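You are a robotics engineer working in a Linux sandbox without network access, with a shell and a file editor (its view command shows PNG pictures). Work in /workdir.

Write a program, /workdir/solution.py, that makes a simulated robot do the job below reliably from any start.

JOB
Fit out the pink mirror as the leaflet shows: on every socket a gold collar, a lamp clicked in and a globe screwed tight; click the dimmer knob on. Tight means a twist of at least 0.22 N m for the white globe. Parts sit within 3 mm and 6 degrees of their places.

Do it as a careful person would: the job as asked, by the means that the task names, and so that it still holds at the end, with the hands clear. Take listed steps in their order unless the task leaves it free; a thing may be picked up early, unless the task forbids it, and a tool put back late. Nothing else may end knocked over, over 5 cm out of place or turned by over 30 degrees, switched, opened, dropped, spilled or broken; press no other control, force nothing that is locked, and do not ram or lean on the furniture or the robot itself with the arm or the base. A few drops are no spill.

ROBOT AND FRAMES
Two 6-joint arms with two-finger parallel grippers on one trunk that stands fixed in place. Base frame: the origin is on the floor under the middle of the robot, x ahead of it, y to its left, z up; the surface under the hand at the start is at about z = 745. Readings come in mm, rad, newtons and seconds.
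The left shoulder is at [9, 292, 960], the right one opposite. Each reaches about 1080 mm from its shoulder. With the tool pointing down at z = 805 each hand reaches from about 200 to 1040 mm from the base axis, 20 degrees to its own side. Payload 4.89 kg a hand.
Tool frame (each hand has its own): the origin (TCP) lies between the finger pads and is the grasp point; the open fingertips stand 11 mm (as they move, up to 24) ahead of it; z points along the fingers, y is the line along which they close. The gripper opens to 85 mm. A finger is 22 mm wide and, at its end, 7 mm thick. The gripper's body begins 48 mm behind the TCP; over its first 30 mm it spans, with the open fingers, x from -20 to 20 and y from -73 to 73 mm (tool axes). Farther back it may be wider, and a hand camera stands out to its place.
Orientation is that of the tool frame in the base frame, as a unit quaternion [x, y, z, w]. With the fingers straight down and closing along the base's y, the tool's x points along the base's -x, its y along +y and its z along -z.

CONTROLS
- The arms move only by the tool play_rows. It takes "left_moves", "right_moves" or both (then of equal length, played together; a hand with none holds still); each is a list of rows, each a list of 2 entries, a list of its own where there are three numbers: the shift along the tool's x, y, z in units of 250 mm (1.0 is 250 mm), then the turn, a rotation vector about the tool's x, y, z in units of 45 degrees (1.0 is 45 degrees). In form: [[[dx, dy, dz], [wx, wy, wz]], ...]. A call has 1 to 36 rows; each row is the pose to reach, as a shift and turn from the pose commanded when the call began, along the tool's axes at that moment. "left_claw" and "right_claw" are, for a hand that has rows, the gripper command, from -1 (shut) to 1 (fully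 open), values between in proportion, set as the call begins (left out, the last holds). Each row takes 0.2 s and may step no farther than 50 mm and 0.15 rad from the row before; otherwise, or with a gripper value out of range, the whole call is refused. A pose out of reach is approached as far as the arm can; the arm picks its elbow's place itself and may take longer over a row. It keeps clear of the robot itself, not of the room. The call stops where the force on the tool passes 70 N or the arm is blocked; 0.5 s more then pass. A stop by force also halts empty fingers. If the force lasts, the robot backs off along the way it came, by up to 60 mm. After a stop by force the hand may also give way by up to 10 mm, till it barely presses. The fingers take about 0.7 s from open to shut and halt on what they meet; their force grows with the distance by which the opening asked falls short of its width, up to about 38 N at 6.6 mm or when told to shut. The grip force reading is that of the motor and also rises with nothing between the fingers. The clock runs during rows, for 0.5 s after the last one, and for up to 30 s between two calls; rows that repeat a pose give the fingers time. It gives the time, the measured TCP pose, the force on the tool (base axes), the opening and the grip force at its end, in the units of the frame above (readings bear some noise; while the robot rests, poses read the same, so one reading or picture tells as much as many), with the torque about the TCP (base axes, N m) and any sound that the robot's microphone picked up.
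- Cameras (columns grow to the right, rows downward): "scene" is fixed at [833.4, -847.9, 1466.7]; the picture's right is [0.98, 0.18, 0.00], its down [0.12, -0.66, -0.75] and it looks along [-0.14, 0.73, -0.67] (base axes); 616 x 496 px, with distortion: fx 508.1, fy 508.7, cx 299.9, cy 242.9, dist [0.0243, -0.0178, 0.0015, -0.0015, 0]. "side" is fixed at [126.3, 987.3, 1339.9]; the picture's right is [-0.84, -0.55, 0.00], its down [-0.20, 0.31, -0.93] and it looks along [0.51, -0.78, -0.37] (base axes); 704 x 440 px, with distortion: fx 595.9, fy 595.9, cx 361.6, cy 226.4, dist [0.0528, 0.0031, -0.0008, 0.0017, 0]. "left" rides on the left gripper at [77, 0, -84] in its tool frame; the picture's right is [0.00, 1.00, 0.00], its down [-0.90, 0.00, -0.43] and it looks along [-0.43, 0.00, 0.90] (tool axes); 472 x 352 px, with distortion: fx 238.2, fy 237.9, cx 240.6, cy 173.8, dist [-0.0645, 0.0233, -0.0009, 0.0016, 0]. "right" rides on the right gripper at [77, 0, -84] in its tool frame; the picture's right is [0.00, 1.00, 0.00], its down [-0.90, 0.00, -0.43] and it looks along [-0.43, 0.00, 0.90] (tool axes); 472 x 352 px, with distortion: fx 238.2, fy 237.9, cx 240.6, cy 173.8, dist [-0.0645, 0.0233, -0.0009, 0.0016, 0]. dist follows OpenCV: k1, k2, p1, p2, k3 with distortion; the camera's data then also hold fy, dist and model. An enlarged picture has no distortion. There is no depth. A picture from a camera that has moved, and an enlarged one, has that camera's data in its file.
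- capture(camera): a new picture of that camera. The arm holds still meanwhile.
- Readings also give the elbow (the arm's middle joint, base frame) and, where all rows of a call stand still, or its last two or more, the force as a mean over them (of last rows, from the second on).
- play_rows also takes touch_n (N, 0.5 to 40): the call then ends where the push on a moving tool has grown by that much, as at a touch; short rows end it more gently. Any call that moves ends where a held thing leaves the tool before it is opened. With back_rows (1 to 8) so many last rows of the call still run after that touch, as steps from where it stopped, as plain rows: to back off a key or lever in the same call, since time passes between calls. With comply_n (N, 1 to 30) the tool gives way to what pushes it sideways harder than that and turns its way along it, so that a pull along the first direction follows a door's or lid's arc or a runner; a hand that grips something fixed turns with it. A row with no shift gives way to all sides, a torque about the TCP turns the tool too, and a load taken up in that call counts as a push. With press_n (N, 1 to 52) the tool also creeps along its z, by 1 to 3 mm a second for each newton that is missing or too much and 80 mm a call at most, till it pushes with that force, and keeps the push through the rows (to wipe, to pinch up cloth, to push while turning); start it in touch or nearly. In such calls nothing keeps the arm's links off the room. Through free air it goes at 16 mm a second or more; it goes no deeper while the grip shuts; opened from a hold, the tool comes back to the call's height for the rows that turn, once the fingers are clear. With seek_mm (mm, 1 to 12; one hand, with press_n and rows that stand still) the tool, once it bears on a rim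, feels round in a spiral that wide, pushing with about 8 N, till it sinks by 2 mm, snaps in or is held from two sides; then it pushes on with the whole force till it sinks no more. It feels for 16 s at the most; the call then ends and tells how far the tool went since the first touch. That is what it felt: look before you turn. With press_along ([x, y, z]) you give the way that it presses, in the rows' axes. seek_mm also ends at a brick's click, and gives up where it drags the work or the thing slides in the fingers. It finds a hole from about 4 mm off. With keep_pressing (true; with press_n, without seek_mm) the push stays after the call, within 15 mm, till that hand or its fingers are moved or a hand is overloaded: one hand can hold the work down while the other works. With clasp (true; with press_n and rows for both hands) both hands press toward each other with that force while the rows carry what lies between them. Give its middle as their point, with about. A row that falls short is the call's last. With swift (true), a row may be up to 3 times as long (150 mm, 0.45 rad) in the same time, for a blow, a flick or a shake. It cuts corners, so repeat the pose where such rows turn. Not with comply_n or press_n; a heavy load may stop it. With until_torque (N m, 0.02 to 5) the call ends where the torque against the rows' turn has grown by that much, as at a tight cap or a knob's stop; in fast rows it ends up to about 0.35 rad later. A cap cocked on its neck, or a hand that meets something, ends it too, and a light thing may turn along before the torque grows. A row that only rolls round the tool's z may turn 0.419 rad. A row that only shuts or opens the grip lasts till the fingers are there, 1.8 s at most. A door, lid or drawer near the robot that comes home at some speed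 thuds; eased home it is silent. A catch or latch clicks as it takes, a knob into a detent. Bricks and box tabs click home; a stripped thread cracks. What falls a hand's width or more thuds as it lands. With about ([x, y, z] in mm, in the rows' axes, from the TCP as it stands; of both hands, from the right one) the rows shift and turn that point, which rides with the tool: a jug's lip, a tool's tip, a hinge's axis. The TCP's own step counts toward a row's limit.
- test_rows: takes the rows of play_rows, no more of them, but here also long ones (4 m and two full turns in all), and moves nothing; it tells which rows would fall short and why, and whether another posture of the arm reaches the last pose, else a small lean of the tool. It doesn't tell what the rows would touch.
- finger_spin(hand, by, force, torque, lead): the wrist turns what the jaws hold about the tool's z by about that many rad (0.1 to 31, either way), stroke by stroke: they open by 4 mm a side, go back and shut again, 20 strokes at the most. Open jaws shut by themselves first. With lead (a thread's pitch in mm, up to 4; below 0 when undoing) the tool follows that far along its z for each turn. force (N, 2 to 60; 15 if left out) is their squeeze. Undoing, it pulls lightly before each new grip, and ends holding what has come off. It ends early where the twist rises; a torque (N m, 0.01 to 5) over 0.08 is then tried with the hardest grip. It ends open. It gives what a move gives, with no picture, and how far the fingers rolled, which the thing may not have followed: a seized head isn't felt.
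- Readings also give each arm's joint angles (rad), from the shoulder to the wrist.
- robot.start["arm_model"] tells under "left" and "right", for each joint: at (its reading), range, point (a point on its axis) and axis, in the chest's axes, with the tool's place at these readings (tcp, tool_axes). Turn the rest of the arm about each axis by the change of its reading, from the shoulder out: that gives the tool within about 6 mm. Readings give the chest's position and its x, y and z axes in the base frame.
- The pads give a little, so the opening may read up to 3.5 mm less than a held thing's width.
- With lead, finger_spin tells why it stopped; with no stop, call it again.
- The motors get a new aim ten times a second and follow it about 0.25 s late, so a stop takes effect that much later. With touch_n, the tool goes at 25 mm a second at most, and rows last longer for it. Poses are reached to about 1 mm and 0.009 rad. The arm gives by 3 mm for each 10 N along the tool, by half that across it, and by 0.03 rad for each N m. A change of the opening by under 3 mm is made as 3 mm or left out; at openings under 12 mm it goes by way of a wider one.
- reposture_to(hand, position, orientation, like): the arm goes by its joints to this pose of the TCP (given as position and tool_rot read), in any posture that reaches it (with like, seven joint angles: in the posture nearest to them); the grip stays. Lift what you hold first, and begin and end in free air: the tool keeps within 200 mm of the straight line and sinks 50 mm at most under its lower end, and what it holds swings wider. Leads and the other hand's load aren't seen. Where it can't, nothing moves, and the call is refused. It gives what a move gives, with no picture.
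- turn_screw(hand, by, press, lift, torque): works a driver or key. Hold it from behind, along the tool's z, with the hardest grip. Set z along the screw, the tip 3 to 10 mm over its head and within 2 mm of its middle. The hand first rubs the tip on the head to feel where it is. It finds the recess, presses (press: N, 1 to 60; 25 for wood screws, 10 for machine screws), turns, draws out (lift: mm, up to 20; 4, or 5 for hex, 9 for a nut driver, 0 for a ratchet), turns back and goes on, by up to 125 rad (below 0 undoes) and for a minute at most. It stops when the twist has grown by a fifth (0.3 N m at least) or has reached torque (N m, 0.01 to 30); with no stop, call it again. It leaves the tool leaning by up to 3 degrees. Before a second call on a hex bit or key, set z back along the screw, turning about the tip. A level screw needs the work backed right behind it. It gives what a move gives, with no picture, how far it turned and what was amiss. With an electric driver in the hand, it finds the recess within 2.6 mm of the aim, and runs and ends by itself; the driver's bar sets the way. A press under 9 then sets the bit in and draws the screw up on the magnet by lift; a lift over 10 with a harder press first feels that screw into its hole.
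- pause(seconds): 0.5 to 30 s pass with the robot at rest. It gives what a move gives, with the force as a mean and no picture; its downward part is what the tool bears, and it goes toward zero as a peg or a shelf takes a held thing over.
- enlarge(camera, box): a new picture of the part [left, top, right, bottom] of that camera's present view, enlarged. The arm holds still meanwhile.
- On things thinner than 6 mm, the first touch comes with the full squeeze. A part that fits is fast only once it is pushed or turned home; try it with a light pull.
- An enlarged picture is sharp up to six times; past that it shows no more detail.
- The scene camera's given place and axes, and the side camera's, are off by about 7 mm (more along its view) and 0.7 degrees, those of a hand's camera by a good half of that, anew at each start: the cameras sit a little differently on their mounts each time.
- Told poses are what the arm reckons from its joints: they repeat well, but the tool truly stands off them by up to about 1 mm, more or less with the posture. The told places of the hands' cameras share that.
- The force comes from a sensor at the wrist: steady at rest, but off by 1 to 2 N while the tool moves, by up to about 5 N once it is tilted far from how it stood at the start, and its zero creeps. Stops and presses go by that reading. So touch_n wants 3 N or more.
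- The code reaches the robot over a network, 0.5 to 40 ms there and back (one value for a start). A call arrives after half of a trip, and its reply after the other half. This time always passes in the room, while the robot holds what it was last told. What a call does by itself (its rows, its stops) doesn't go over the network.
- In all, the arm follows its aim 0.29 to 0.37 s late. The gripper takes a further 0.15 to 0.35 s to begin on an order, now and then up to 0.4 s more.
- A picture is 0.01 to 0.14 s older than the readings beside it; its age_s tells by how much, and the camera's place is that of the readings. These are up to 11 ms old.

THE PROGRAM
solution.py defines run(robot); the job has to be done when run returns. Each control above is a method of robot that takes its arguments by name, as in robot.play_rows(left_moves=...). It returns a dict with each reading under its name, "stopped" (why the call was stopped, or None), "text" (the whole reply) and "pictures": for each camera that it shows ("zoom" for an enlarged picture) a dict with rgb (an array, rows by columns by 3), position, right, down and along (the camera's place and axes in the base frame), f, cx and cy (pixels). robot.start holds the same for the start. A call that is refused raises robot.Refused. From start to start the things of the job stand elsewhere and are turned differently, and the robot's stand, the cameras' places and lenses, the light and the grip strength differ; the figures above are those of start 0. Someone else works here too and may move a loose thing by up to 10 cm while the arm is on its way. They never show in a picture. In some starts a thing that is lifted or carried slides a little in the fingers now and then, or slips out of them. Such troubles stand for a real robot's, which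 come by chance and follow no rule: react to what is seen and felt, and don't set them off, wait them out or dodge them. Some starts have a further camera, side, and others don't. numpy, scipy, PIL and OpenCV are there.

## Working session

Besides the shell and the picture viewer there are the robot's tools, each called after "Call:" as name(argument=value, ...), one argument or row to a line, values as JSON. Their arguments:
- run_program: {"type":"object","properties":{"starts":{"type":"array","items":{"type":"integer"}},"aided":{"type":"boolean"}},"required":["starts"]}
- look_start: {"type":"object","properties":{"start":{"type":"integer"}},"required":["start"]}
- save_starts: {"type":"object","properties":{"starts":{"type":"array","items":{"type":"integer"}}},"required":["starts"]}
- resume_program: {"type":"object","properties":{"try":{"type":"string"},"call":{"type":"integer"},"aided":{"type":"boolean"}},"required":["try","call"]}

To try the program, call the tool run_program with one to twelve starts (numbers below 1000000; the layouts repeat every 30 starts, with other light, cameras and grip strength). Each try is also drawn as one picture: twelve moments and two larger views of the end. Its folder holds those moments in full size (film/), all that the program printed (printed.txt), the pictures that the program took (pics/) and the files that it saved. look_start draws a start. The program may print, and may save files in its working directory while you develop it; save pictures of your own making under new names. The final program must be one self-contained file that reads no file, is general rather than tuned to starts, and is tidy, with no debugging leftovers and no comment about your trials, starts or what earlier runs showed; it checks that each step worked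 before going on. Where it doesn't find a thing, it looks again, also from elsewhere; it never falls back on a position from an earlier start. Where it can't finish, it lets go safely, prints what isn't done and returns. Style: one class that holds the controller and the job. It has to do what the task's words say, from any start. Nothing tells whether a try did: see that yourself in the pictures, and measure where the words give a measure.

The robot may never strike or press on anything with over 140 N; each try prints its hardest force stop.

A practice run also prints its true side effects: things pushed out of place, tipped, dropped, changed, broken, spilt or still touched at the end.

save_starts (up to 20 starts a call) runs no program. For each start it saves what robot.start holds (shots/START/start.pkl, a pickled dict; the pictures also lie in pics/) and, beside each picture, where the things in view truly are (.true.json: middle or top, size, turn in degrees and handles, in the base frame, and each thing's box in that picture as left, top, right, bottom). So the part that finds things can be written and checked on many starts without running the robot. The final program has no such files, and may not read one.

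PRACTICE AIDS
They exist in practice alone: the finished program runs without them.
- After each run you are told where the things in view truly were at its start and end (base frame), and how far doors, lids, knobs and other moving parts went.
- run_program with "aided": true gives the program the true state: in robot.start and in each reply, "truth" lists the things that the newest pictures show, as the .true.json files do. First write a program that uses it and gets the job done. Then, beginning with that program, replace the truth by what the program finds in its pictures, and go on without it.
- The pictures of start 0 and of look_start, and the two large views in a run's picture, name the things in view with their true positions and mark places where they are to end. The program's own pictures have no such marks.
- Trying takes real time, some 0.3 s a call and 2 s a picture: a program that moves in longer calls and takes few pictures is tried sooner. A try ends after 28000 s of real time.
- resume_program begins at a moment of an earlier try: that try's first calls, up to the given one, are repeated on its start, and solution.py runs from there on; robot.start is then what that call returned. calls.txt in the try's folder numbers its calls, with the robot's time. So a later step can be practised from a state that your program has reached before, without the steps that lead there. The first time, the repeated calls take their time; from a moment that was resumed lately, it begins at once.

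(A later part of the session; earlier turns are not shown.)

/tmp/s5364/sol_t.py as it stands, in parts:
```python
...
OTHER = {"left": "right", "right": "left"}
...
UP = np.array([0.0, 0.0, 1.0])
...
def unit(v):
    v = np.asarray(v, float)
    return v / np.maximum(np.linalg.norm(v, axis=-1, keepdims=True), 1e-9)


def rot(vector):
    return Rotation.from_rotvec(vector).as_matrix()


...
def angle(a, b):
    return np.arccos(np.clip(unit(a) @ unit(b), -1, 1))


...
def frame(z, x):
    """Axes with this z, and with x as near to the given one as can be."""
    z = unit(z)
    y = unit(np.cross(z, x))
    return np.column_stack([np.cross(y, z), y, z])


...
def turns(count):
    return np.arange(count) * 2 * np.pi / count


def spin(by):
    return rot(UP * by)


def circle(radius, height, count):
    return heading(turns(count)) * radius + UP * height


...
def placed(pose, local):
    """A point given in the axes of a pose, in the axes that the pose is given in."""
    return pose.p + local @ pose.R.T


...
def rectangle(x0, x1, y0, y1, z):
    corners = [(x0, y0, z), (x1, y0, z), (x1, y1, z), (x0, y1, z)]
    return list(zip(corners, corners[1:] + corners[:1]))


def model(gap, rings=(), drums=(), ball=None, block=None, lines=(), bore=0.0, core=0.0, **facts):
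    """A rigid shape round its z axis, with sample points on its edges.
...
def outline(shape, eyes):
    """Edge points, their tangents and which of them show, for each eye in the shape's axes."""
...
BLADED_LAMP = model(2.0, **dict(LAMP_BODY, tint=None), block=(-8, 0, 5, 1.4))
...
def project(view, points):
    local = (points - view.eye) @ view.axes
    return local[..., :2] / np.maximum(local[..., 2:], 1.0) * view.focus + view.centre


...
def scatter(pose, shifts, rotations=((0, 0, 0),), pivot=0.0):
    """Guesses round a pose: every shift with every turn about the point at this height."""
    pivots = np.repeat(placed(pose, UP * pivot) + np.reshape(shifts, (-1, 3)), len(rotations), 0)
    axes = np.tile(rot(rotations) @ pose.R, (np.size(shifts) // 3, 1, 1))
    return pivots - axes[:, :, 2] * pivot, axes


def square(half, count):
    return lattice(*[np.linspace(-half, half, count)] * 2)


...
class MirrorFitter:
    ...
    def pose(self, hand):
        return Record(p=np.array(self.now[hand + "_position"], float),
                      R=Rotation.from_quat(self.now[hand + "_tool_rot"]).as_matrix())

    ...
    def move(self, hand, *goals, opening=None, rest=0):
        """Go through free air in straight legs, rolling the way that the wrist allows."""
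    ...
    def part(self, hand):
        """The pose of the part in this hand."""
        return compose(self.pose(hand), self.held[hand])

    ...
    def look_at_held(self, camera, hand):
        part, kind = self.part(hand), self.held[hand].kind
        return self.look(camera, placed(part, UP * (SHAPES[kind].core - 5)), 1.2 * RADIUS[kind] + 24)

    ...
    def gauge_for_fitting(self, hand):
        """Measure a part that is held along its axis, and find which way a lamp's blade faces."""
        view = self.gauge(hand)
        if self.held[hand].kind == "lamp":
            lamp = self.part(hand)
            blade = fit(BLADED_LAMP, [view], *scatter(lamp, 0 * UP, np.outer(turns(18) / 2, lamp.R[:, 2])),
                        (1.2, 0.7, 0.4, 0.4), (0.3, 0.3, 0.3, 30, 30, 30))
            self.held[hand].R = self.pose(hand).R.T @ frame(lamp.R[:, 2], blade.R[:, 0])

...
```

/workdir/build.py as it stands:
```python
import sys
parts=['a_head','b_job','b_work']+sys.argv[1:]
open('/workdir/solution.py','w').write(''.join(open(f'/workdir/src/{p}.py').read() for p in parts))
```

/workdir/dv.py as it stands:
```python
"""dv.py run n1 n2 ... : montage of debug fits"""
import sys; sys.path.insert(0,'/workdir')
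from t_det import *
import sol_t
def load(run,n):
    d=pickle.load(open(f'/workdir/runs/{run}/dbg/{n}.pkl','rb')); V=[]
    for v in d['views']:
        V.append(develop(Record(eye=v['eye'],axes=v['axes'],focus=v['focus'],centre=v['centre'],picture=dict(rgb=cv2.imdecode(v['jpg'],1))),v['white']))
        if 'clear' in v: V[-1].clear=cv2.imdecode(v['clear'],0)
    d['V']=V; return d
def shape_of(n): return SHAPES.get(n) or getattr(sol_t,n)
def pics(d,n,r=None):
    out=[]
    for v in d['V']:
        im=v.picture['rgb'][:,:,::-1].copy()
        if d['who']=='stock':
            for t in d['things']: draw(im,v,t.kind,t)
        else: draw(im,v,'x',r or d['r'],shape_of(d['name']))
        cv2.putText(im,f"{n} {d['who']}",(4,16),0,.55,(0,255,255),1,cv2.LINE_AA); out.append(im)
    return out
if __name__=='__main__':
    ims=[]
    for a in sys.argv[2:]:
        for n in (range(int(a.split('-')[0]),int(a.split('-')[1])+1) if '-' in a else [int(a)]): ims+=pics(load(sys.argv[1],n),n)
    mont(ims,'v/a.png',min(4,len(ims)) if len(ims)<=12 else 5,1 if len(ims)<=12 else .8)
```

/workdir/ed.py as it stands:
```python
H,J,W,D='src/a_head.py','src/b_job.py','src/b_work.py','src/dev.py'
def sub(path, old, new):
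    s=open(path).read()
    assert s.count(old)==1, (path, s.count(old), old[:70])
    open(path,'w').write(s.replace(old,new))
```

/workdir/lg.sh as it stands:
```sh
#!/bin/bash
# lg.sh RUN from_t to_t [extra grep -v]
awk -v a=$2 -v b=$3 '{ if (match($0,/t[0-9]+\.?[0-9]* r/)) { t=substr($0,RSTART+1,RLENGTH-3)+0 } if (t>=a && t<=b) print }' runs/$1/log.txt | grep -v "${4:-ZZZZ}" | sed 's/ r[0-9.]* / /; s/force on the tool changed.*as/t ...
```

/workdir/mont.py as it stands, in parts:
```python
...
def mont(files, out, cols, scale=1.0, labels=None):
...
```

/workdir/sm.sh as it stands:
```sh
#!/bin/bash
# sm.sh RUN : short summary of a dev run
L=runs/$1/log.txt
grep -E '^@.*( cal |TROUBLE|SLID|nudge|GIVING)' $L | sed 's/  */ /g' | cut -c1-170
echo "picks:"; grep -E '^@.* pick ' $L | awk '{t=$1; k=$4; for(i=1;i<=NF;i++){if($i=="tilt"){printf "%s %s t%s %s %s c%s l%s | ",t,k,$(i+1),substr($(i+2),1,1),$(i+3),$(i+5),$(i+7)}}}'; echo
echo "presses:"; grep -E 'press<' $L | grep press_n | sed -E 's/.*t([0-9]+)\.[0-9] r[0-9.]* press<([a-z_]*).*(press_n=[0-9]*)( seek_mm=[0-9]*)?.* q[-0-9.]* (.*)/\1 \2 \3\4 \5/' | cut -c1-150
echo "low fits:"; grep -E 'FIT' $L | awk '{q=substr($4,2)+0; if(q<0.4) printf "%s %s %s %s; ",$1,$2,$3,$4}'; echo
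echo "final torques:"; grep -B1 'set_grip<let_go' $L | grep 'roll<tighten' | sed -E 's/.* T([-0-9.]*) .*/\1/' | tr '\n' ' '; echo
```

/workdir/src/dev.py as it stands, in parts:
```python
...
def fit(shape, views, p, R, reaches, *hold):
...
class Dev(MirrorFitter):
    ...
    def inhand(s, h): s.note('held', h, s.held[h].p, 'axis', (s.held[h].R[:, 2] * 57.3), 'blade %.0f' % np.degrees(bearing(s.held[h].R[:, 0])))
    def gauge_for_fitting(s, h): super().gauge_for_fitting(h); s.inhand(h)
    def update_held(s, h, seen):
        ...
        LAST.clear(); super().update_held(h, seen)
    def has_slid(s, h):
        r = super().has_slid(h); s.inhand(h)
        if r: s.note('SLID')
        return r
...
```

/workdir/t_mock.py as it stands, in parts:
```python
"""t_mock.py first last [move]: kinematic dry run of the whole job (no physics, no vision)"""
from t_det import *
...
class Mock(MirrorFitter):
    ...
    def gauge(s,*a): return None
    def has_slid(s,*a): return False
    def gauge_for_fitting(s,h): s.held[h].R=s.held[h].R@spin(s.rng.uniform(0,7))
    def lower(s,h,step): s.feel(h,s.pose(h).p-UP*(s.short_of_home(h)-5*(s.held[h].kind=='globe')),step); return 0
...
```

```bash
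cd /workdir; W=330 ./lg.sh 021_start63 1225 1258 | cut -c1-300; W=200 ./lg.sh 021_start63 595 626; grep -E 'FIT.*BLADED' runs/021_start63/log.txt
```

```text
 #802 t1225.0 travel<look_down r n4 claw=1.0 p[601.8 -341.0 913.8] F[0.4 -2.0 2.3] T0.0 w85.2/0 q-0.16 
 STOCK130 k[ 580 -389 762] 0 q0.59
@t1225 pick knob [ 579.8 -389.4 762.4] tilt 0 right fit cost -0.3 lean 0 open 38 place 6
 #804 t1227.3 travel<pick r n6 claw=-0.11 p[580.2 -391.0 828.1] F[-0.4 0.0 1.9] T0.0 w37.6/0 q-0.20 
 FIT131 pick knob q0.63 d[ 0. 0.1 -0. ] tilt0.0
 #806 t1230.0 feel<pick r n10 touch_n=5 p[579.8 -389.1 781.1] F[-0.3 -1.1 2.1] T0.01 w37.6/0 q-0.20 
 #807 t1231.4 set_grip<close_on r n1 claw=-1.0 p[579.8 -389.1 781.0] F[0.1 -1.0 2.4] T0.01 w24.4/32 q-0.20 
 #808 t1232.2 pick<pick r n1 p[579.4 -388.5 826.4] F[0.4 -0.6 1.1] T-0.01 w24.4/33 q-0.20 
@t1232 held right [-0.1 0. 26.6] axis [ 0. -0.3 -57.3] blade -180
@t1232 install right 6 ck 1232.2
 #809 t1235.3 travel<hover r n12 p[587.3 -28.2 906.6] F[0.5 -1.3 1.3] T0.0 w24.4/32 q-0.20 
 FIT132 hover SHAFT q0.70 d[-1.7 0.2 0. ] tilt0.0
 FIT133 has_slid knob q0.70 d[-1. -0.8 0.8] tilt1.1
@t1235 held right [ 1.2 0. 25.6] axis [ -1. -0.2 -57.3] blade -180
 #812 t1237.0 settle<line_up r n5 p[569.4 -40.0 822.4] F[-0.1 -0.6 2.7] T0.0 w24.4/33 q-0.21 
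 #813 t1238.0 settle<line_up r n2 p[569.4 -39.1 824.4] F[0.4 -0.8 2.3] T0.0 w24.4/33 q-0.22 
@t1238 middle [568.6 -39.7 795.4] off [-0.9 0.1 0. ]
 short 14.4
 #814 t1239.2 feel<lower r n9 touch_n=5 p[569.4 -39.3 821.8] F[-0.2 -0.4 3.2] T0.0 w24.4/33 q-0.22 row 4 (right) touch 
 short 11.8
 #815 t1242.3 press<click_in r n12 press_n=25 p[569.2 -38.8 814.1] F[-3.5 0.3 7.0] T-0.01 w24.4/32 q-0.22 
 #816 t1243.1 press<click_in r n1 p[569.0 -39.1 811.6] F[0.4 2.1 3.9] T0.02 w24.4/33 q-0.22 
 #817 t1249.6 press<click_in r n12 press_n=32 seek_mm=3 p[568.1 -39.7 809.9] F[-0.2 -1.0 5.1] T-0.02 w24.4/33 q-0.21 row 12 (right hand): it sank and bears again or is held from tw ['the right tool went since the first touch: [-1.0 -0.8 -1.9]' 'heard: snap']
 #818 t1250.4 press<click_in r n1 p[568.1 -39.7 809.9] F[0.3 -0.8 0.0] T-0.01 w24.4/33 q-0.21 
 #819 t1251.7 set_grip<let_go r n1 claw=-0.12 p[568.1 -39.7 810.8] F[0.1 -0.6 1.7] T0.0 w37.2/0 q-0.21 
 #820 t1252.7 let_go<click_in r n2 p[566.3 -41.5 855.7] F[0.2 -0.6 2.3] T0.01 w37.2/0 q-0.21 
@t1253 DONE
 #821 t1257.6 park r n17 p[451.6 -739.8 959.3] F[0.5 -0.5 2.1] T0.0 w37.2/0 q-0.27 
 #400 t595.7 travel<hand_over l n10 p[479.9 14.2 902.1] F[-2.6 0.1 1.0] T0.24 w14.8/32 q-1.26 
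 #401 t600.0 hand_over r n18 claw=-0.29 p[478.7 -67.5 953.1] F[0.9 2.0 1.6] T0.12 w30.4/0 q0.15 
 FIT85 gauge lamp q0.62 d[-0.4 0. -0. ] tilt1.6
 #404 t601.7 settle<hand_over r n4 p[479.6 -26.7 917.1] F[0.5 1.7 2.0] T0.09 w30.4/0 q0.25 
 #405 t602.7 settle<hand_over r n2 p[480.7 -26.4 916.1] F[1.1 2.2 1.6] T0.15 w30.4/0 q0.25 
 #406 t604.2 set_grip<close_on r n1 claw=-1.0 p[480.6 -26.3 915.8] F[0.7 2.5 3.4] T0.17 w13.3/33 q0.26 
 #407 t605.4 set_grip<hand_over l n1 claw=-0.18 p[479.6 13.8 901.5] F[-1.9 -0.4 0.1] T0.18 w34.5/0 q-1.26 
 #408 t607.2 hand_over l n3 claw=1.0 p[480.0 36.1 922.6] F[-2.3 -0.7 -0.3] T0.2 w85.2/0 q-1.32 
 FIT86 gauge lamp q0.58 d[ 1. -0.3 -0.8] tilt1.8
 FIT87 gauge_for_fitting BLADED_LAMP q0.68 d[-0.1 0. 0.6] tilt0.6
@t607 held right [-0.5 -0.9 37.3] axis [ 1.4 -0.9 -57.3] blade -100
@t607 install right 4 ck 607.2
 #411 t611.6 park<travel l n17 p[450.0 740.4 959.9] F[0.0 -0.3 -0.4] T-0.02 w85.2/0 q-0.27 
 #412 t613.8 travel<hover r n8 p[594.2 71.2 911.2] F[0.5 0.5 1.6] T0.0 w13.3/33 q0.72 
 FIT88 hover SOCKET q0.64 d[1.8 0.1 0. ] tilt0.0
 FIT89 has_slid lamp q0.50 d[-0.6 0.5 -0. ] tilt0.5
@t614 held right [ 0.1 -0.5 37.3] axis [ 1.8 -0.7 -57.3] blade -100
 #415 t615.5 settle<line_up r n5 p[578.6 75.0 852.9] F[1.0 -0.4 1.9] T0.0 w13.3/33 q0.74 
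 #416 t616.5 settle<line_up r n2 p[578.7 75.2 852.1] F[0.9 -0.3 1.8] T0.01 w13.3/33 q0.74 
@t616 middle [577.4 74.7 803.4] off [0.9 0. 0. ]
 short 11.4
 #417 t618.8 feel<lower r n8 touch_n=5 p[579.0 75.1 842.6] F[0.9 0.6 3.3] T0.01 w13.3/33 q0.74 row 8 (right) touch 
 short 1.9
 #418 t621.8 press<click_in r n12 press_n=25 p[578.9 75.7 840.5] F[-3.7 -3.7 24.5] T0.01 w13.3/34 q0.74 ['heard: snap']
 #419 t622.6 press<click_in r n1 p[579.0 75.7 840.5] F[-1.2 -1.7 12.7] T0.0 w13.3/33 q0.74 
 #420 t624.3 set_grip<let_go r n1 claw=-0.25 p[578.9 75.7 840.5] F[0.7 0.0 2.5] T0.01 w32.0/0 q0.74 
 #421 t625.3 let_go<click_in r n2 p[579.9 76.0 880.8] F[0.8 -0.2 1.3] T0.0 w32.4/0 q0.74 
@t625 DONE
@t625 fit_one globe vacant [0 1 2 3 4 5] known 6 ck 625.3
  FIT46 gauge_for_fitting BLADED_LAMP q0.66 d[ 0.2 -0.  -0. ] tilt2.0
  FIT53 gauge_for_fitting BLADED_LAMP q0.56 d[-0.1 -0.2  0.2] tilt3.8
  FIT62 gauge_for_fitting BLADED_LAMP q0.58 d[0.1 0.  0.2] tilt1.4
  FIT69 gauge_for_fitting BLADED_LAMP q0.59 d[0.1 0.5 0.5] tilt1.0
  FIT78 gauge_for_fitting BLADED_LAMP q0.47 d[0.2 0.1 0. ] tilt2.2
  FIT87 gauge_for_fitting BLADED_LAMP q0.68 d[-0.1  0.   0.6] tilt0.6
```

```bash
cd /workdir; W=200 ./lg.sh 021_start63 533 555 | grep -v 'park<'; cat > /tmp/t4.py <<'E'
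import sys; sys.path.insert(0,'/workdir')
from dv import *
ims=[]
for n in (46,53,62,69,78,87):
    d=load('021_start63',n); v=d['V'][0]; r=d['r']; u=project(v,r.p-r.R[:,2]*2).astype(int)
    im=v.picture['rgb'][:,:,::-1]; x0,y0=max(0,u[0]-75),max(0,u[1]-75); c=cv2.resize(im[y0:y0+150,x0:x0+150],None,fx=4,fy=4,interpolation=cv2.INTER_CUBIC)
    L,_,s=outline(BLADED_LAMP,(r.R.T@(v.eye-r.p))[None])
    for q in project(v,placed(r,L[s])): cv2.circle(c,tuple((((q-[x0,y0])+.5)*4).astype(int)),2,(0,0,255),-1)
    ims.append(c); print(n,np.degrees(angle(r.R[:,2],r.p-v.eye)))
mont(ims,'v/a.png',3,1)
E
python3 /tmp/t4.py
```

```text
 #357 t533.2 set_grip<close_on l n1 claw=-1.0 p[479.6 26.8 914.1] F[-3.1 -0.7 1.0] T0.31 w13.3/33 q0.31 
 #358 t534.5 set_grip<hand_over r n1 claw=-0.18 p[480.2 -12.9 900.0] F[1.2 2.9 2.0] T0.16 w34.5/0 q-1.25 
 #359 t536.3 hand_over r n3 claw=1.0 p[479.8 -34.9 920.2] F[0.0 3.1 0.6] T0.02 w85.2/0 q-1.31 
 FIT77 gauge lamp q0.52 d[-1.2 0.8 -1.2] tilt1.9
 FIT78 gauge_for_fitting BLADED_LAMP q0.47 d[0.2 0.1 0. ] tilt2.2
@t536 held left [ 1.4 1.4 37.5] axis [ -2.2 -0.7 -57.3] blade 19
@t536 install left 5 ck 536.3
 #363 t543.9 travel<hover l n13 p[585.9 -174.9 908.7] F[-0.2 -0.2 -0.8] T-0.03 w13.3/33 q-0.55 
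 FIT79 hover SOCKET q0.76 d[-1.6 1.2 0. ] tilt0.0
 FIT80 has_slid lamp q0.48 d[-1.3 -1.2 -0. ] tilt1.4
@t544 held left [ 0.8 -0.2 37.5] axis [ -0.9 -0.2 -57.3] blade 19
 #366 t545.6 settle<line_up l n5 p[578.0 -154.1 850.5] F[-0.2 0.3 0.0] T-0.04 w13.3/33 q-0.57 
 #367 t546.6 settle<line_up l n2 p[577.5 -155.2 852.4] F[-0.3 0.3 0.1] T-0.03 w13.3/33 q-0.57 
@t547 middle [ 576.8 -154.8 803.4] off [-0.8 0.6 0. ]
 short 11.5
 #368 t548.2 feel<lower l n8 touch_n=5 p[577.4 -155.2 848.2] F[-0.3 1.0 0.5] T-0.02 w13.3/33 q-0.57 row 5 (left) touch w 
 short 7.3
 #369 t551.2 press<click_in l n12 press_n=25 p[577.8 -155.5 838.0] F[-5.1 4.0 24.1] T-0.04 w13.7/33 q-0.57 ['heard: snap']
 #370 t552.1 press<click_in l n1 p[577.8 -155.5 837.9] F[-3.4 2.8 12.6] T-0.03 w13.3/33 q-0.57 
 #371 t554.1 set_grip<let_go l n1 claw=-0.25 p[577.7 -155.4 837.9] F[-0.7 0.3 0.2] T-0.01 w32.0/0 q-0.57 
@t555 DONE
@t555 fit_one lamp vacant [4] known 1 ck 555.1
46 65.29142375446023
53 51.663640165630596
62 58.75615250773107
69 45.22732013841938
78 59.621311268303856
87 56.037034141377404
```

View /workdir/v/a.png

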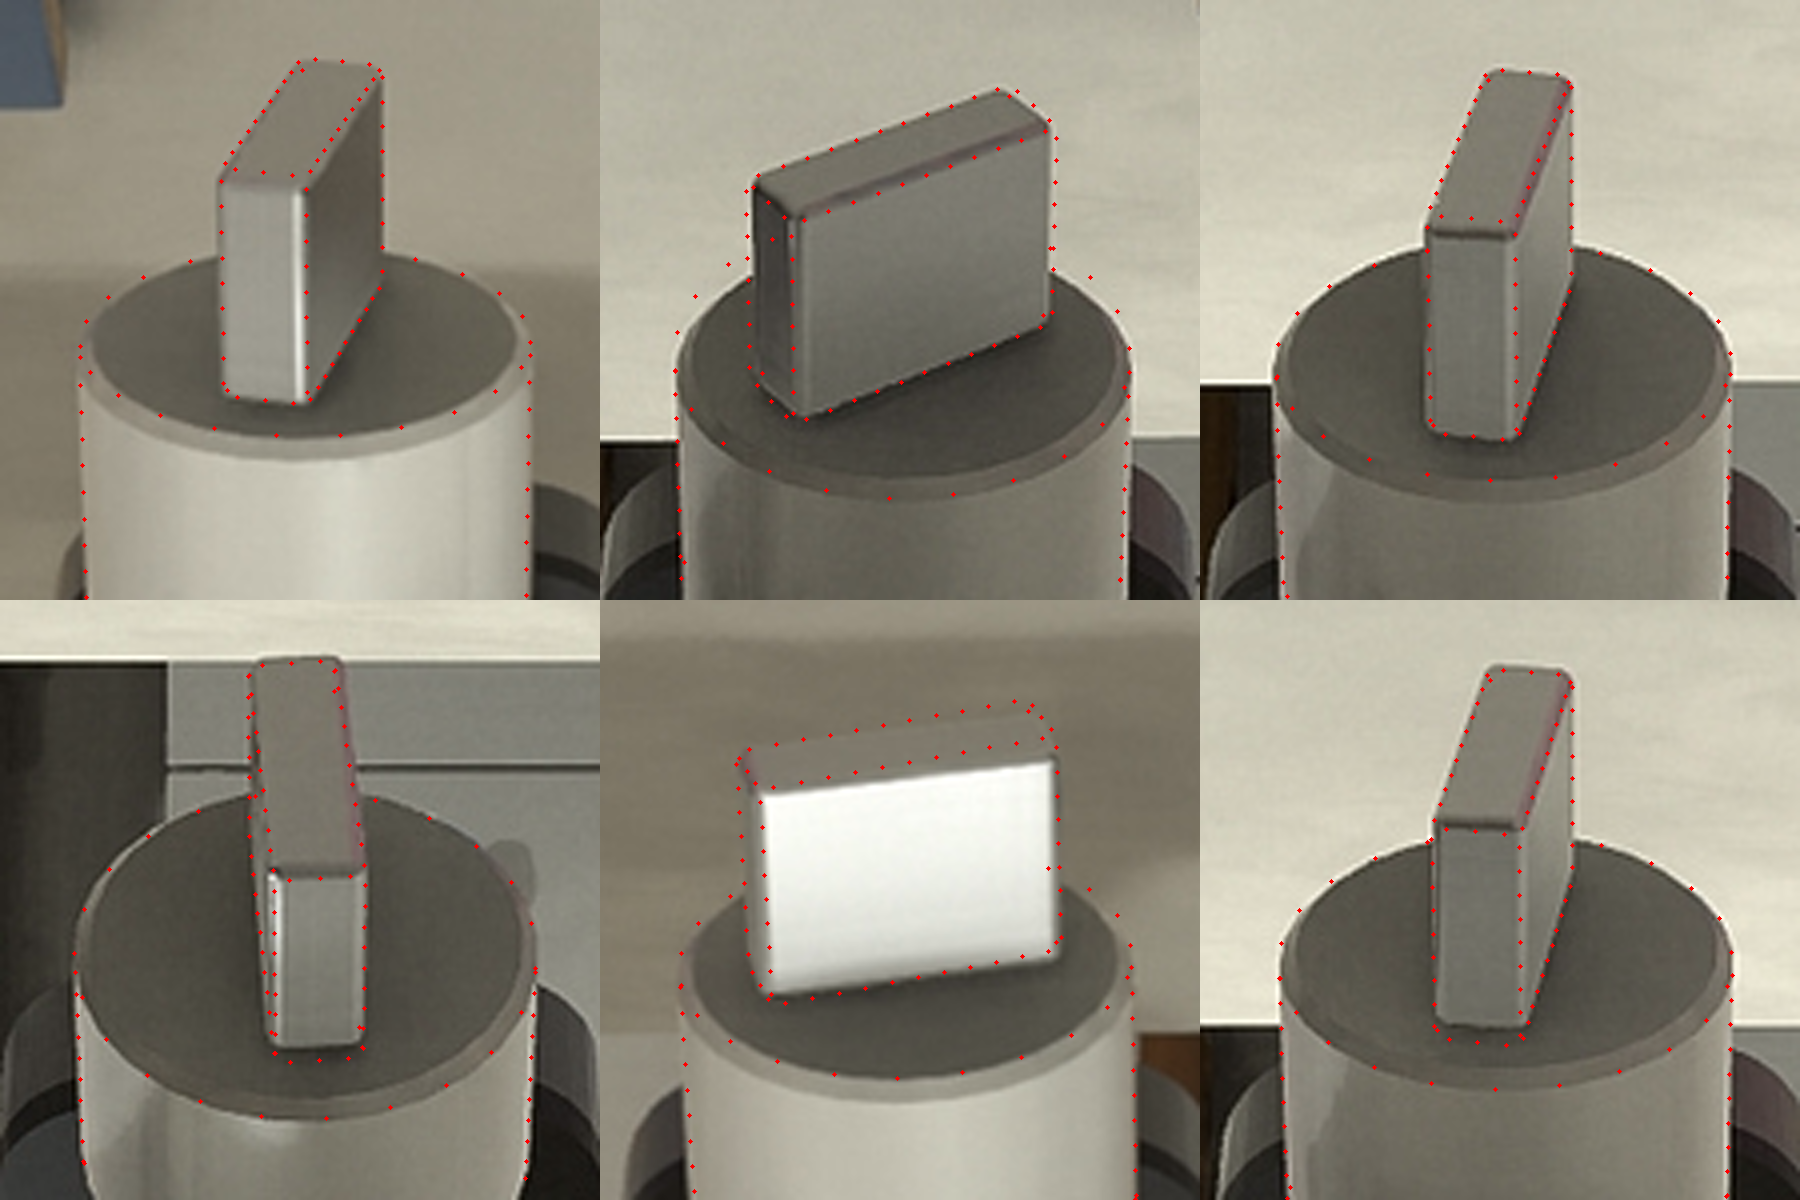

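```bash
cd /workdir; ls runs/018_start73; cat > /tmp/t4.py <<'E'
import sys; sys.path.insert(0,'/workdir')
from dv import *
import re
def M(ch,bl,a,b,rep):
    low=-bl; bottom,top=rectangle(-a,a,-b,b,low),rectangle(-a,a,-b,b,0)
    return model(2.0,rings=[(0,7.5-ch),(ch,7.5),(10,7.5)],drums=[(0,ch+.2,7.5-ch),(ch,10,7.5),(10,25.2,6.8)],core=18.,tint=None,block=(low,0,a,b),lines=rep*(bottom+top))
D=[]
for run in ('021_start63','020_start46','018_start73','017_start43','014_start2'):
    txt=open(f'runs/{run}/log.txt').read()
    for m in re.finditer(r'FIT(\d+) gauge_for_fitting BLADED_LAMP.*?install \w+ (\d)',txt,re.S):
        d=load(run,int(m[1])); D.append((run[:3],m[2],d))
err={('020','0'):-1,('020','1'):-2,('020','3'):-1,('020','5'):0,('020','4'):-2,('021','0'):-2,('021','1'):0,('021','2'):-1,('021','4'):0,('021','5'):5}
def yaw(a,b): return (np.degrees(np.arctan2(np.cross(a.R[:,0],b.R[:,0])@a.R[:,2],a.R[:,0]@b.R[:,0]))+90)%180-90
print('want ',' '.join('%5.1f'%err.get((r,p),np.nan) for r,p,d in D))
print('side ',' '.join('%5.0f'%np.degrees(np.arcsin(abs(d['r'].R[:,0]@unit(np.cross(d['r'].R[:,2],d['V'][0].eye-d['r'].p))))) for r,p,d in D))
if __name__=='__main__':
  for name,sh,n,reaches,hold in [('old',BLADED_LAMP,18,(1.2,.7,.4,.4),30),('old36',BLADED_LAMP,36,(1.2,.7,.4,.3),5)]+[(f'{a}',M(*a),36,(1.2,.7,.4,.3),5) for a in [(.7,8,5,1.4,0),(.7,8,5,1.4,1),(.7,7.7,4.85,1.3,0),(.7,7.7,4.85,1.3,1),(.7,8,4.85,1.25,1),(.6,7.8,4.9,1.3,1)]]:
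    o=[];q=[]
    for r,p,d in D:
        lamp=Record(p=d['p'][0],R=d['R'][0]); b=fit(sh,d['V'],*scatter(lamp,0*UP,np.outer(turns(n)/2,lamp.R[:,2])),reaches,(.3,.3,.3,30,30,30) if hold==30 else (.3,.3,.3,hold,hold,hold))
        o.append(yaw(d['r'],b)); q.append(b.quality)
    print('     ',' '.join('%5.1f'%x for x in o),'q%.3f'%np.mean(q),name)
E
python3 /tmp/t4.py
```

```text
calls.txt
ck
dbg
film
film.png
log.txt
pics
printed.txt
solution.py
want    0.0  -2.0   nan  -1.0   5.0   0.0  -1.0  -2.0   nan  -1.0  -2.0   0.0   nan   nan   nan   nan   nan   nan   nan   nan   nan   nan
side     15    58    11     5    74    11    45    83     8    11    34    15    11    15    11    90    76    10    13    78    16    14
        0.0  -0.2  -0.0  -0.1  -0.3  -0.0   0.1  -0.1   0.7  -1.5  -0.0  -0.1   0.2   1.0  -0.1  -0.1  -0.2   0.2  -0.0  -0.2   0.1   0.0 q0.582 old
        0.1   0.3   0.0   0.2  20.5  -0.0   0.4  -0.2   0.1  -0.2  -0.4  -0.3  -0.0   0.4   0.4  -1.5   5.3   0.2   0.1  -1.0   0.2   0.2 q0.518 old36
        0.5  -0.0   0.2  -0.2  11.4  -0.7  -1.1   0.0   0.1  -1.5  -1.6  -1.4  -1.0   1.0   0.2  13.3   1.9  -0.4   0.8   1.8  -1.3   0.5 q0.517 (0.7, 8, 5, 1.4, 0)
        0.6  -1.5   0.3   0.7  11.1  -0.7  -0.5  -0.8   0.6  -1.3  -1.8  -1.4  -0.6   0.6   1.3  12.7   0.4  -0.1   0.6   1.0  -1.5   0.6 q0.539 (0.7, 8, 5, 1.4, 1)
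        0.6   1.0   2.4  -1.9   5.7   1.3  -1.8  -2.9   0.4   0.6  -3.5  -3.0  -2.3   1.9  -0.6  14.8   6.3  -1.8   2.2  -0.5  -2.9   0.6 q0.508 (0.7, 7.7, 4.85, 1.3, 0)
        0.8  -1.5   2.2  -2.2   5.2   1.1  -1.9  -3.4   0.4   0.8  -3.2  -3.0  -2.2   2.2  -1.1  15.5   7.0  -1.7   1.9  -1.1  -3.0   0.8 q0.506 (0.7, 7.7, 4.85, 1.3, 1)
        0.8  -0.1   2.4  -2.4   8.5   0.8  -2.0  -2.9   0.5  -0.2  -3.7  -3.4  -2.5   2.2  -0.7  11.9   4.1  -2.2   2.3  -1.2  -3.2   0.8 q0.492 (0.7, 8, 4.85, 1.25, 1)
        0.7  -1.3   2.0  -2.1  10.9   0.8  -2.2  -2.6   0.2   0.5  -2.6  -2.7  -2.2   2.1  -0.8  13.0   2.2  -1.7   2.2  -1.1  -2.9   0.7 q0.540 (0.6, 7.8, 4.9, 1.3, 1)
```

```bash
cd /workdir; python3 - <<'E'
from ed import *
s=open(W).read()
a=s.index('    def gauge_for_fitting('); b=s.index('    def has_slid(')
s=s[:a]+'''    def find_blade(self, hand, view):
        """Measure which way a held lamp's blade faces, and tell whether the view shows its end."""
        lamp = self.part(hand)
        tried = scatter(lamp, square(1.5, 3) @ view.axes.T, np.outer(turns(18) / 2, lamp.R[:, 2]))
        blade = fit(BLADED_LAMP, [view], *tried, (1.2, 0.7, 0.4, 0.4), (0.3, 0.3, 0.3, 30, 30, 30))
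        self.held[hand].R = self.pose(hand).R.T @ frame(lamp.R[:, 2], blade.R[:, 0])
        along, across, _ = np.abs((view.eye - blade.p) @ blade.R)
        return across < 1.2 * along

    def gauge_for_fitting(self, hand):
        """Measure a part that is held along its axis. A lamp is rolled to show its blade end on."""
        view, tool = self.gauge(hand), self.aim[hand]
        if self.held[hand].kind == "lamp" and not self.find_blade(hand, view):
            self.move(hand, Record(p=tool.p, R=tool.R @ spin(-np.copysign(1.4, tool.R[2, 1]))), rest=2)
            self.find_blade(hand, self.look_at_held(OTHER[hand], hand))

'''+s[b:]
open(W,'w').write(s)
E
cat > /tmp/t5.py <<'E'
exec(open('/tmp/t4.py').read().split("if __name__")[0])
rng=np.random.default_rng(0)
for k in range(5):
    o=[]
    for r,p,d in D:
        v=d['V'][0]; lamp=Record(p=d['p'][0]+rng.normal(0,1.2,3)*(k>0),R=rot(rng.normal(0,.025,3)*(k>0))@d['R'][0]@spin(rng.uniform(0,7)))
        b=fit(BLADED_LAMP,[v],*scatter(lamp,square(1.5,3)@v.axes.T,np.outer(turns(18)/2,lamp.R[:,2])),(1.2,.7,.4,.4),(.3,.3,.3,30,30,30)); o.append(yaw(d['r'],b))
    print('     ',' '.join('%5.1f'%x for x in o))
E
python3 /tmp/t5.py
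```

```text
want    0.0  -2.0   nan  -1.0   5.0   0.0  -1.0  -2.0   nan  -1.0  -2.0   0.0   nan   nan   nan   nan   nan   nan   nan   nan   nan   nan
side     15    58    11     5    74    11    45    83     8    11    34    15    11    15    11    90    76    10    13    78    16    14
       -0.3  -2.9  -0.9   0.1  19.3  -0.1   0.7   0.0   0.4  -0.5  -0.2  -1.5  -0.8   1.0   1.2  13.6  -1.7  -0.3   0.5   0.4   0.3  -0.2
       -0.5  -0.7  -0.5  -1.4  19.9   0.3   0.3   0.8   0.2  -1.5  -1.3  -0.5 -76.1   0.3   1.5  -0.8   7.4  -0.6   0.3   1.3   0.4 -12.9
       -0.2  -1.3   0.8  -0.6   8.7  -1.1  -0.3   0.2  -0.1  -1.5  -0.3  -0.5   0.4   0.7   0.6   7.1  11.2  -1.0   0.4   3.0   0.5  -0.2
       -0.0   0.2   5.3   5.6  19.1   0.5   1.2   0.9   0.4  -4.6  -0.8  -0.2  -1.0   0.8   0.7  10.5  11.1  -1.0  -0.2   0.4  -0.2   0.3
        0.2  -4.0  -0.2   0.3  19.1   0.3   0.7   1.5  -0.0  -0.2  -0.9  -9.0  -0.7   0.6   0.9  12.7  10.0  -0.8  -0.5  -3.1   0.2  -0.2
```

```bash
cd /workdir; python3 - <<'E'
from ed import *
sub(W,'scatter(lamp, square(1.5, 3) @ view.axes.T, np.outer','scatter(lamp, 0 * UP, np.outer')
sub(W,'self.find_blade(hand, self.look_at_held(OTHER[hand], hand))','self.find_blade(hand, self.gauge(hand))')
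sub('t_mock.py','''    def gauge_for_fitting(s,h): s.held[h].R=s.held[h].R@spin(s.rng.uniform(0,7))''','''    def find_blade(s,h,v): s.held[h].R=s.held[h].R@spin(s.rng.uniform(0,7)); return s.rng.uniform()<.5''')
E
(python3 t_mock.py 0 4 0.3 > /tmp/m1.txt 2>&1 &  python3 t_mock.py 15 19 0.3 > /tmp/m2.txt 2>&1; wait); cat /tmp/m1.txt /tmp/m2.txt | cut -c1-260; python3 build.py dev d_full
```

```text
0 t981 gap 208 {'c-shift': 1, 'l-shift': 1} {} {}
1 t960 gap 94 {'l-shift': 1} {} {}
2 t1074 gap 209 {'pull': 1, 'c-shift': 2, 'l-shift': 1, 'g-shift': 2} {} {}
3 t947 gap 140 {'l-shift': 1} {} {}
15 t919 gap 172 {} {} {}
16 t943 gap 135 {'l-shift': 2} {} {}
17 t975 gap 133 {'l-shift': 1} {} {}
18 t946 gap 146 {'l-shift': 1} {} {}
```

Call:
run_program(
  starts=[37],
)

```text
start 37: the program ran to its end; ended at 1367 s after 815 calls; force stops 1, the hardest at 80 N; side effects: none; picture: runs/022_start37/film.png
truly, at the start (base frame, mm): pink vanity mirror middle [707.0, -91.0, 779.0], turned 91.0 degrees; gold collar middle [824.0, 257.0, 758.0], turned 79.0 degrees; gold collar middle [825.0, 186.0, 758.0], turned 109.0 degrees; gold collar middle [797.0, 124.0, 758.0], turned -179.0 degrees; gold collar middle [678.0, 303.0, 755.0], turned 141.0 degrees; gold collar middle [667.0, 178.0, 758.0], turned 95.0 degrees; gold collar middle [680.0, 107.0, 758.0], turned 127.0 degrees; yellow lamp capsule middle [749.0, 153.0, 761.0], turned -2.0 degrees; white globe middle [760.0, -290.0, 781.0], turned -90.0 degrees; yellow lamp capsule middle [739.0, 277.0, 761.0], turned -163.0 degrees; white globe middle [666.0, -423.0, 775.0], turned 82.0 degrees; yellow lamp capsule middle [691.0, 253.0, 761.0], turned 96.0 degrees; white globe middle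 [657.0, -503.0, 766.0], turned 162.0 degrees; yellow lamp capsule middle [598.0, 267.0, 761.0], turned 116.0 degrees; white globe middle [654.0, -296.0, 775.0], turned -72.0 degrees; yellow lamp capsule middle [557.0, -16.0, 761.0], turned -177.0 degrees
truly, at the end (base frame, mm): pink vanity mirror middle [707.0, -92.0, 779.0], turned 91.0 degrees; gold collar middle [631.0, -209.0, 788.0], turned 53.0 degrees; gold collar middle [704.0, 23.0, 788.0], turned 93.0 degrees; gold collar middle [787.0, -205.0, 788.0], turned 168.0 degrees; gold collar middle [627.0, 21.0, 788.0], turned 164.0 degrees; gold collar middle [709.0, -207.0, 788.0], turned 65.0 degrees; gold collar middle [783.0, 25.0, 788.0], turned 129.0 degrees; yellow lamp capsule middle [704.0, 23.0, 814.0], turned 92.0 degrees; white globe middle [787.0, -205.0, 820.0], turned -26.0 degrees; yellow lamp capsule middle [631.0, -208.0, 814.0], turned 91.0 degrees; white globe middle [782.0, 25.0, 820.0], turned -166.0 degrees; yellow lamp capsule middle [782.0, 25.0, 814.0], turned 91.0 degrees; white globe middle [704.0, 23.0, 820.0], turned 180.0 degrees; yellow lamp capsule middle [626.0, 22.0, 814.0], turned -89.0 degrees; white globe middle [631.0, -208.0, 820.0], turned 165.0 degrees; yellow lamp capsule middle [709.0, -207.0, 814.0], turned -91.0 degrees
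Mishap: the right hand was stopped: stopped in row 3 (left hand): the force on the tool passed its limit at 80 N (the readings are from after the stop) (hand on the other arm); the commanded pose is now the measured one
Mishap: the globe lies badly in the right hand
Mishap: the right hand was stopped: stopped in row 2 (right hand): the held thing left the tool; the commanded pose is now the measured one
The mirror is fitted out.
sim 1367.4 real 2089 mishaps 3
```

View /workdir/runs/022_start37/film.png

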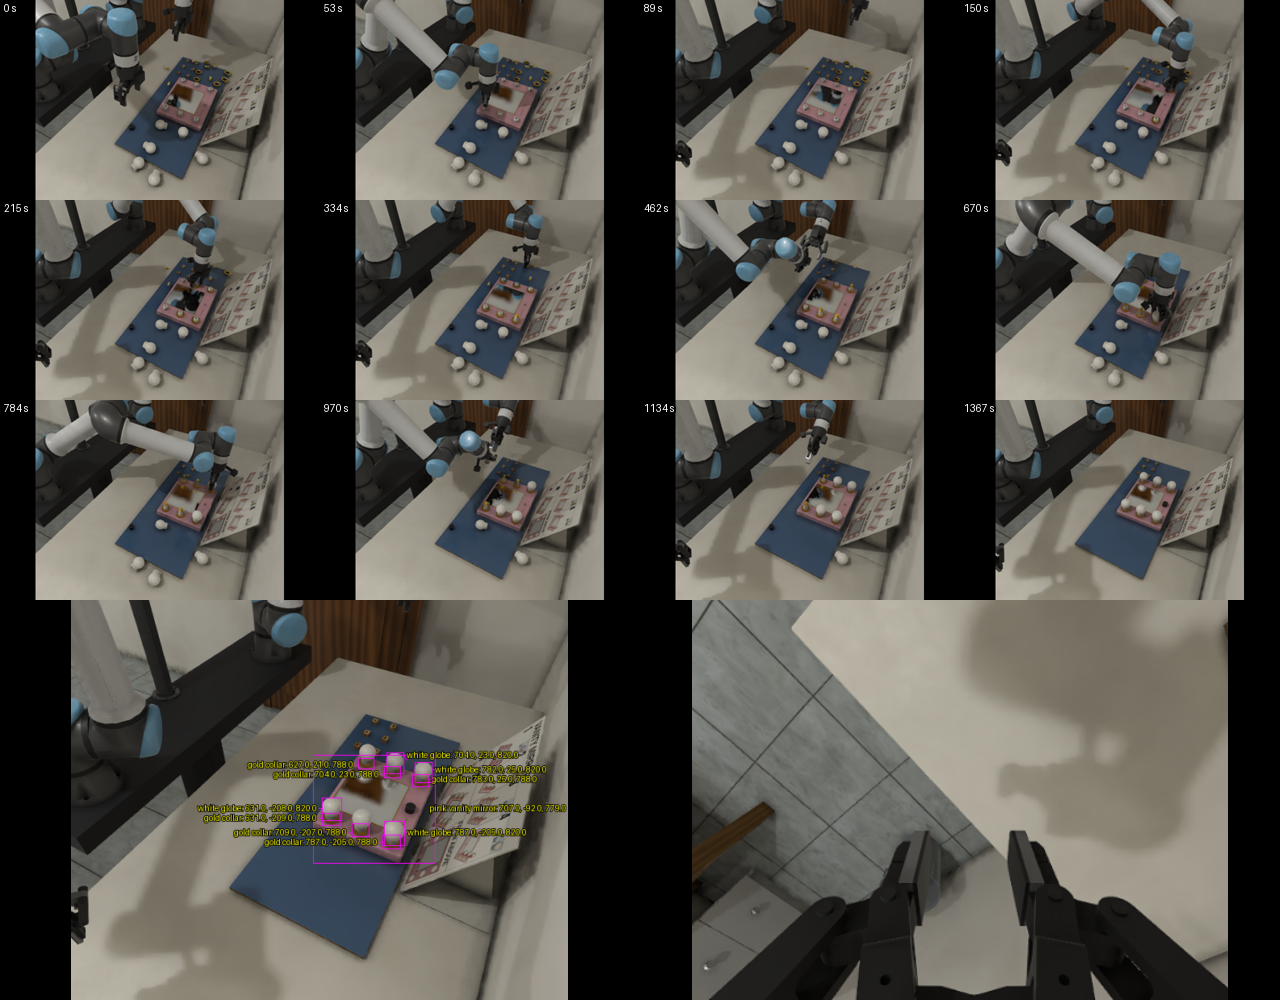

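```bash
cd /workdir; ./sm.sh 022_start37
```

```text
@t29 r44 cal left [-3.4 -0.3 6.2] [ 0.1 -0.1 0. ] 753.7 [706.6 -91.1 753.7] -178.98927289585365
@t54 r94 cal right [-2.2 -0.4 -2.5] [-0.1 -0. 0. ] 752.9000000000001 [707.1 -92.8 752.9] -179.25642101751816
@t708 r1136 TROUBLE RuntimeError the right hand was stopped: stopped in row 3 (left hand): the force on the tool passed its limit at 80 N (the readings are from after the
@t970 r1504 TROUBLE RuntimeError the globe lies badly in the right hand
@t1333 r2036 TROUBLE RuntimeError the right hand was stopped: stopped in row 2 (right hand): the held thing left the tool; the commanded pose is now the measured one
picks:
@t104 collar t0 r fit c1.7 l0 | @t127 collar t0 l fit c-0.3 l0 | @t166 collar t0 l fit c-0.3 l0 | @t198 collar t0 l fit c-0.3 l0 | @t221 collar t0 l fit c-0.3 l0 | @t245 collar t15 l fit c2.7 l15 | @t271 lamp t93 l pass c-0.2 l0 | @t320 lamp t93 l pass c-0.2 l0 | @t376 lamp t93 r pass c0.5 l0 | @t432 lamp t93 l pass c-0.1 l0 | @t490 lamp t93 l pass c0.3 l0 | @t542 lamp t93 r pass c1.9 l0 | @t594 globe t0 r fit c-0.3 l0 | @t682 globe t78 r pass c0.7 l12 | @t735 globe t79 l pass c0.7 l12 | @t848 globe t79 r pass c0.9 l12 | @t953 globe t78 r pass c1.0 l12 | @t996 globe t75 r pass c1.0 l12 | @t1097 globe t78 r pass c1.4 l12 | @t1202 globe t79 r pass c9.1 l24 | @t1324 knob t0 r fit c-0.3 l0 | @t1342 knob t0 r fit c-0.3 l0 | 
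presses:
309 click_in press_n=25  ['heard: snap']
366 click_in press_n=25  ['heard: snap']
414 click_in press_n=25  ['heard: snap']
474 click_in press_n=25  ['heard: snap']
532 click_in press_n=25  ['heard: snap']
580 click_in press_n=25  ['heard: snap']
1257 set_globe_on press_n=8 seek_mm=4  ['the left tool went since the first touch: [-0.2, 3.4, -1.2]']
1359 click_in press_n=25  ['heard: snap']
low fits:
FIT49 has_slid lamp q0.33; FIT104 gauge globe q0.38; FIT119 pick globe q0.36; FIT121 gauge globe q0.35; FIT126 pick globe q0.38; FIT128 gauge globe q0.37; 
final torques:
0.37 0.47 0.48 0.47 0.52 0.41 
```

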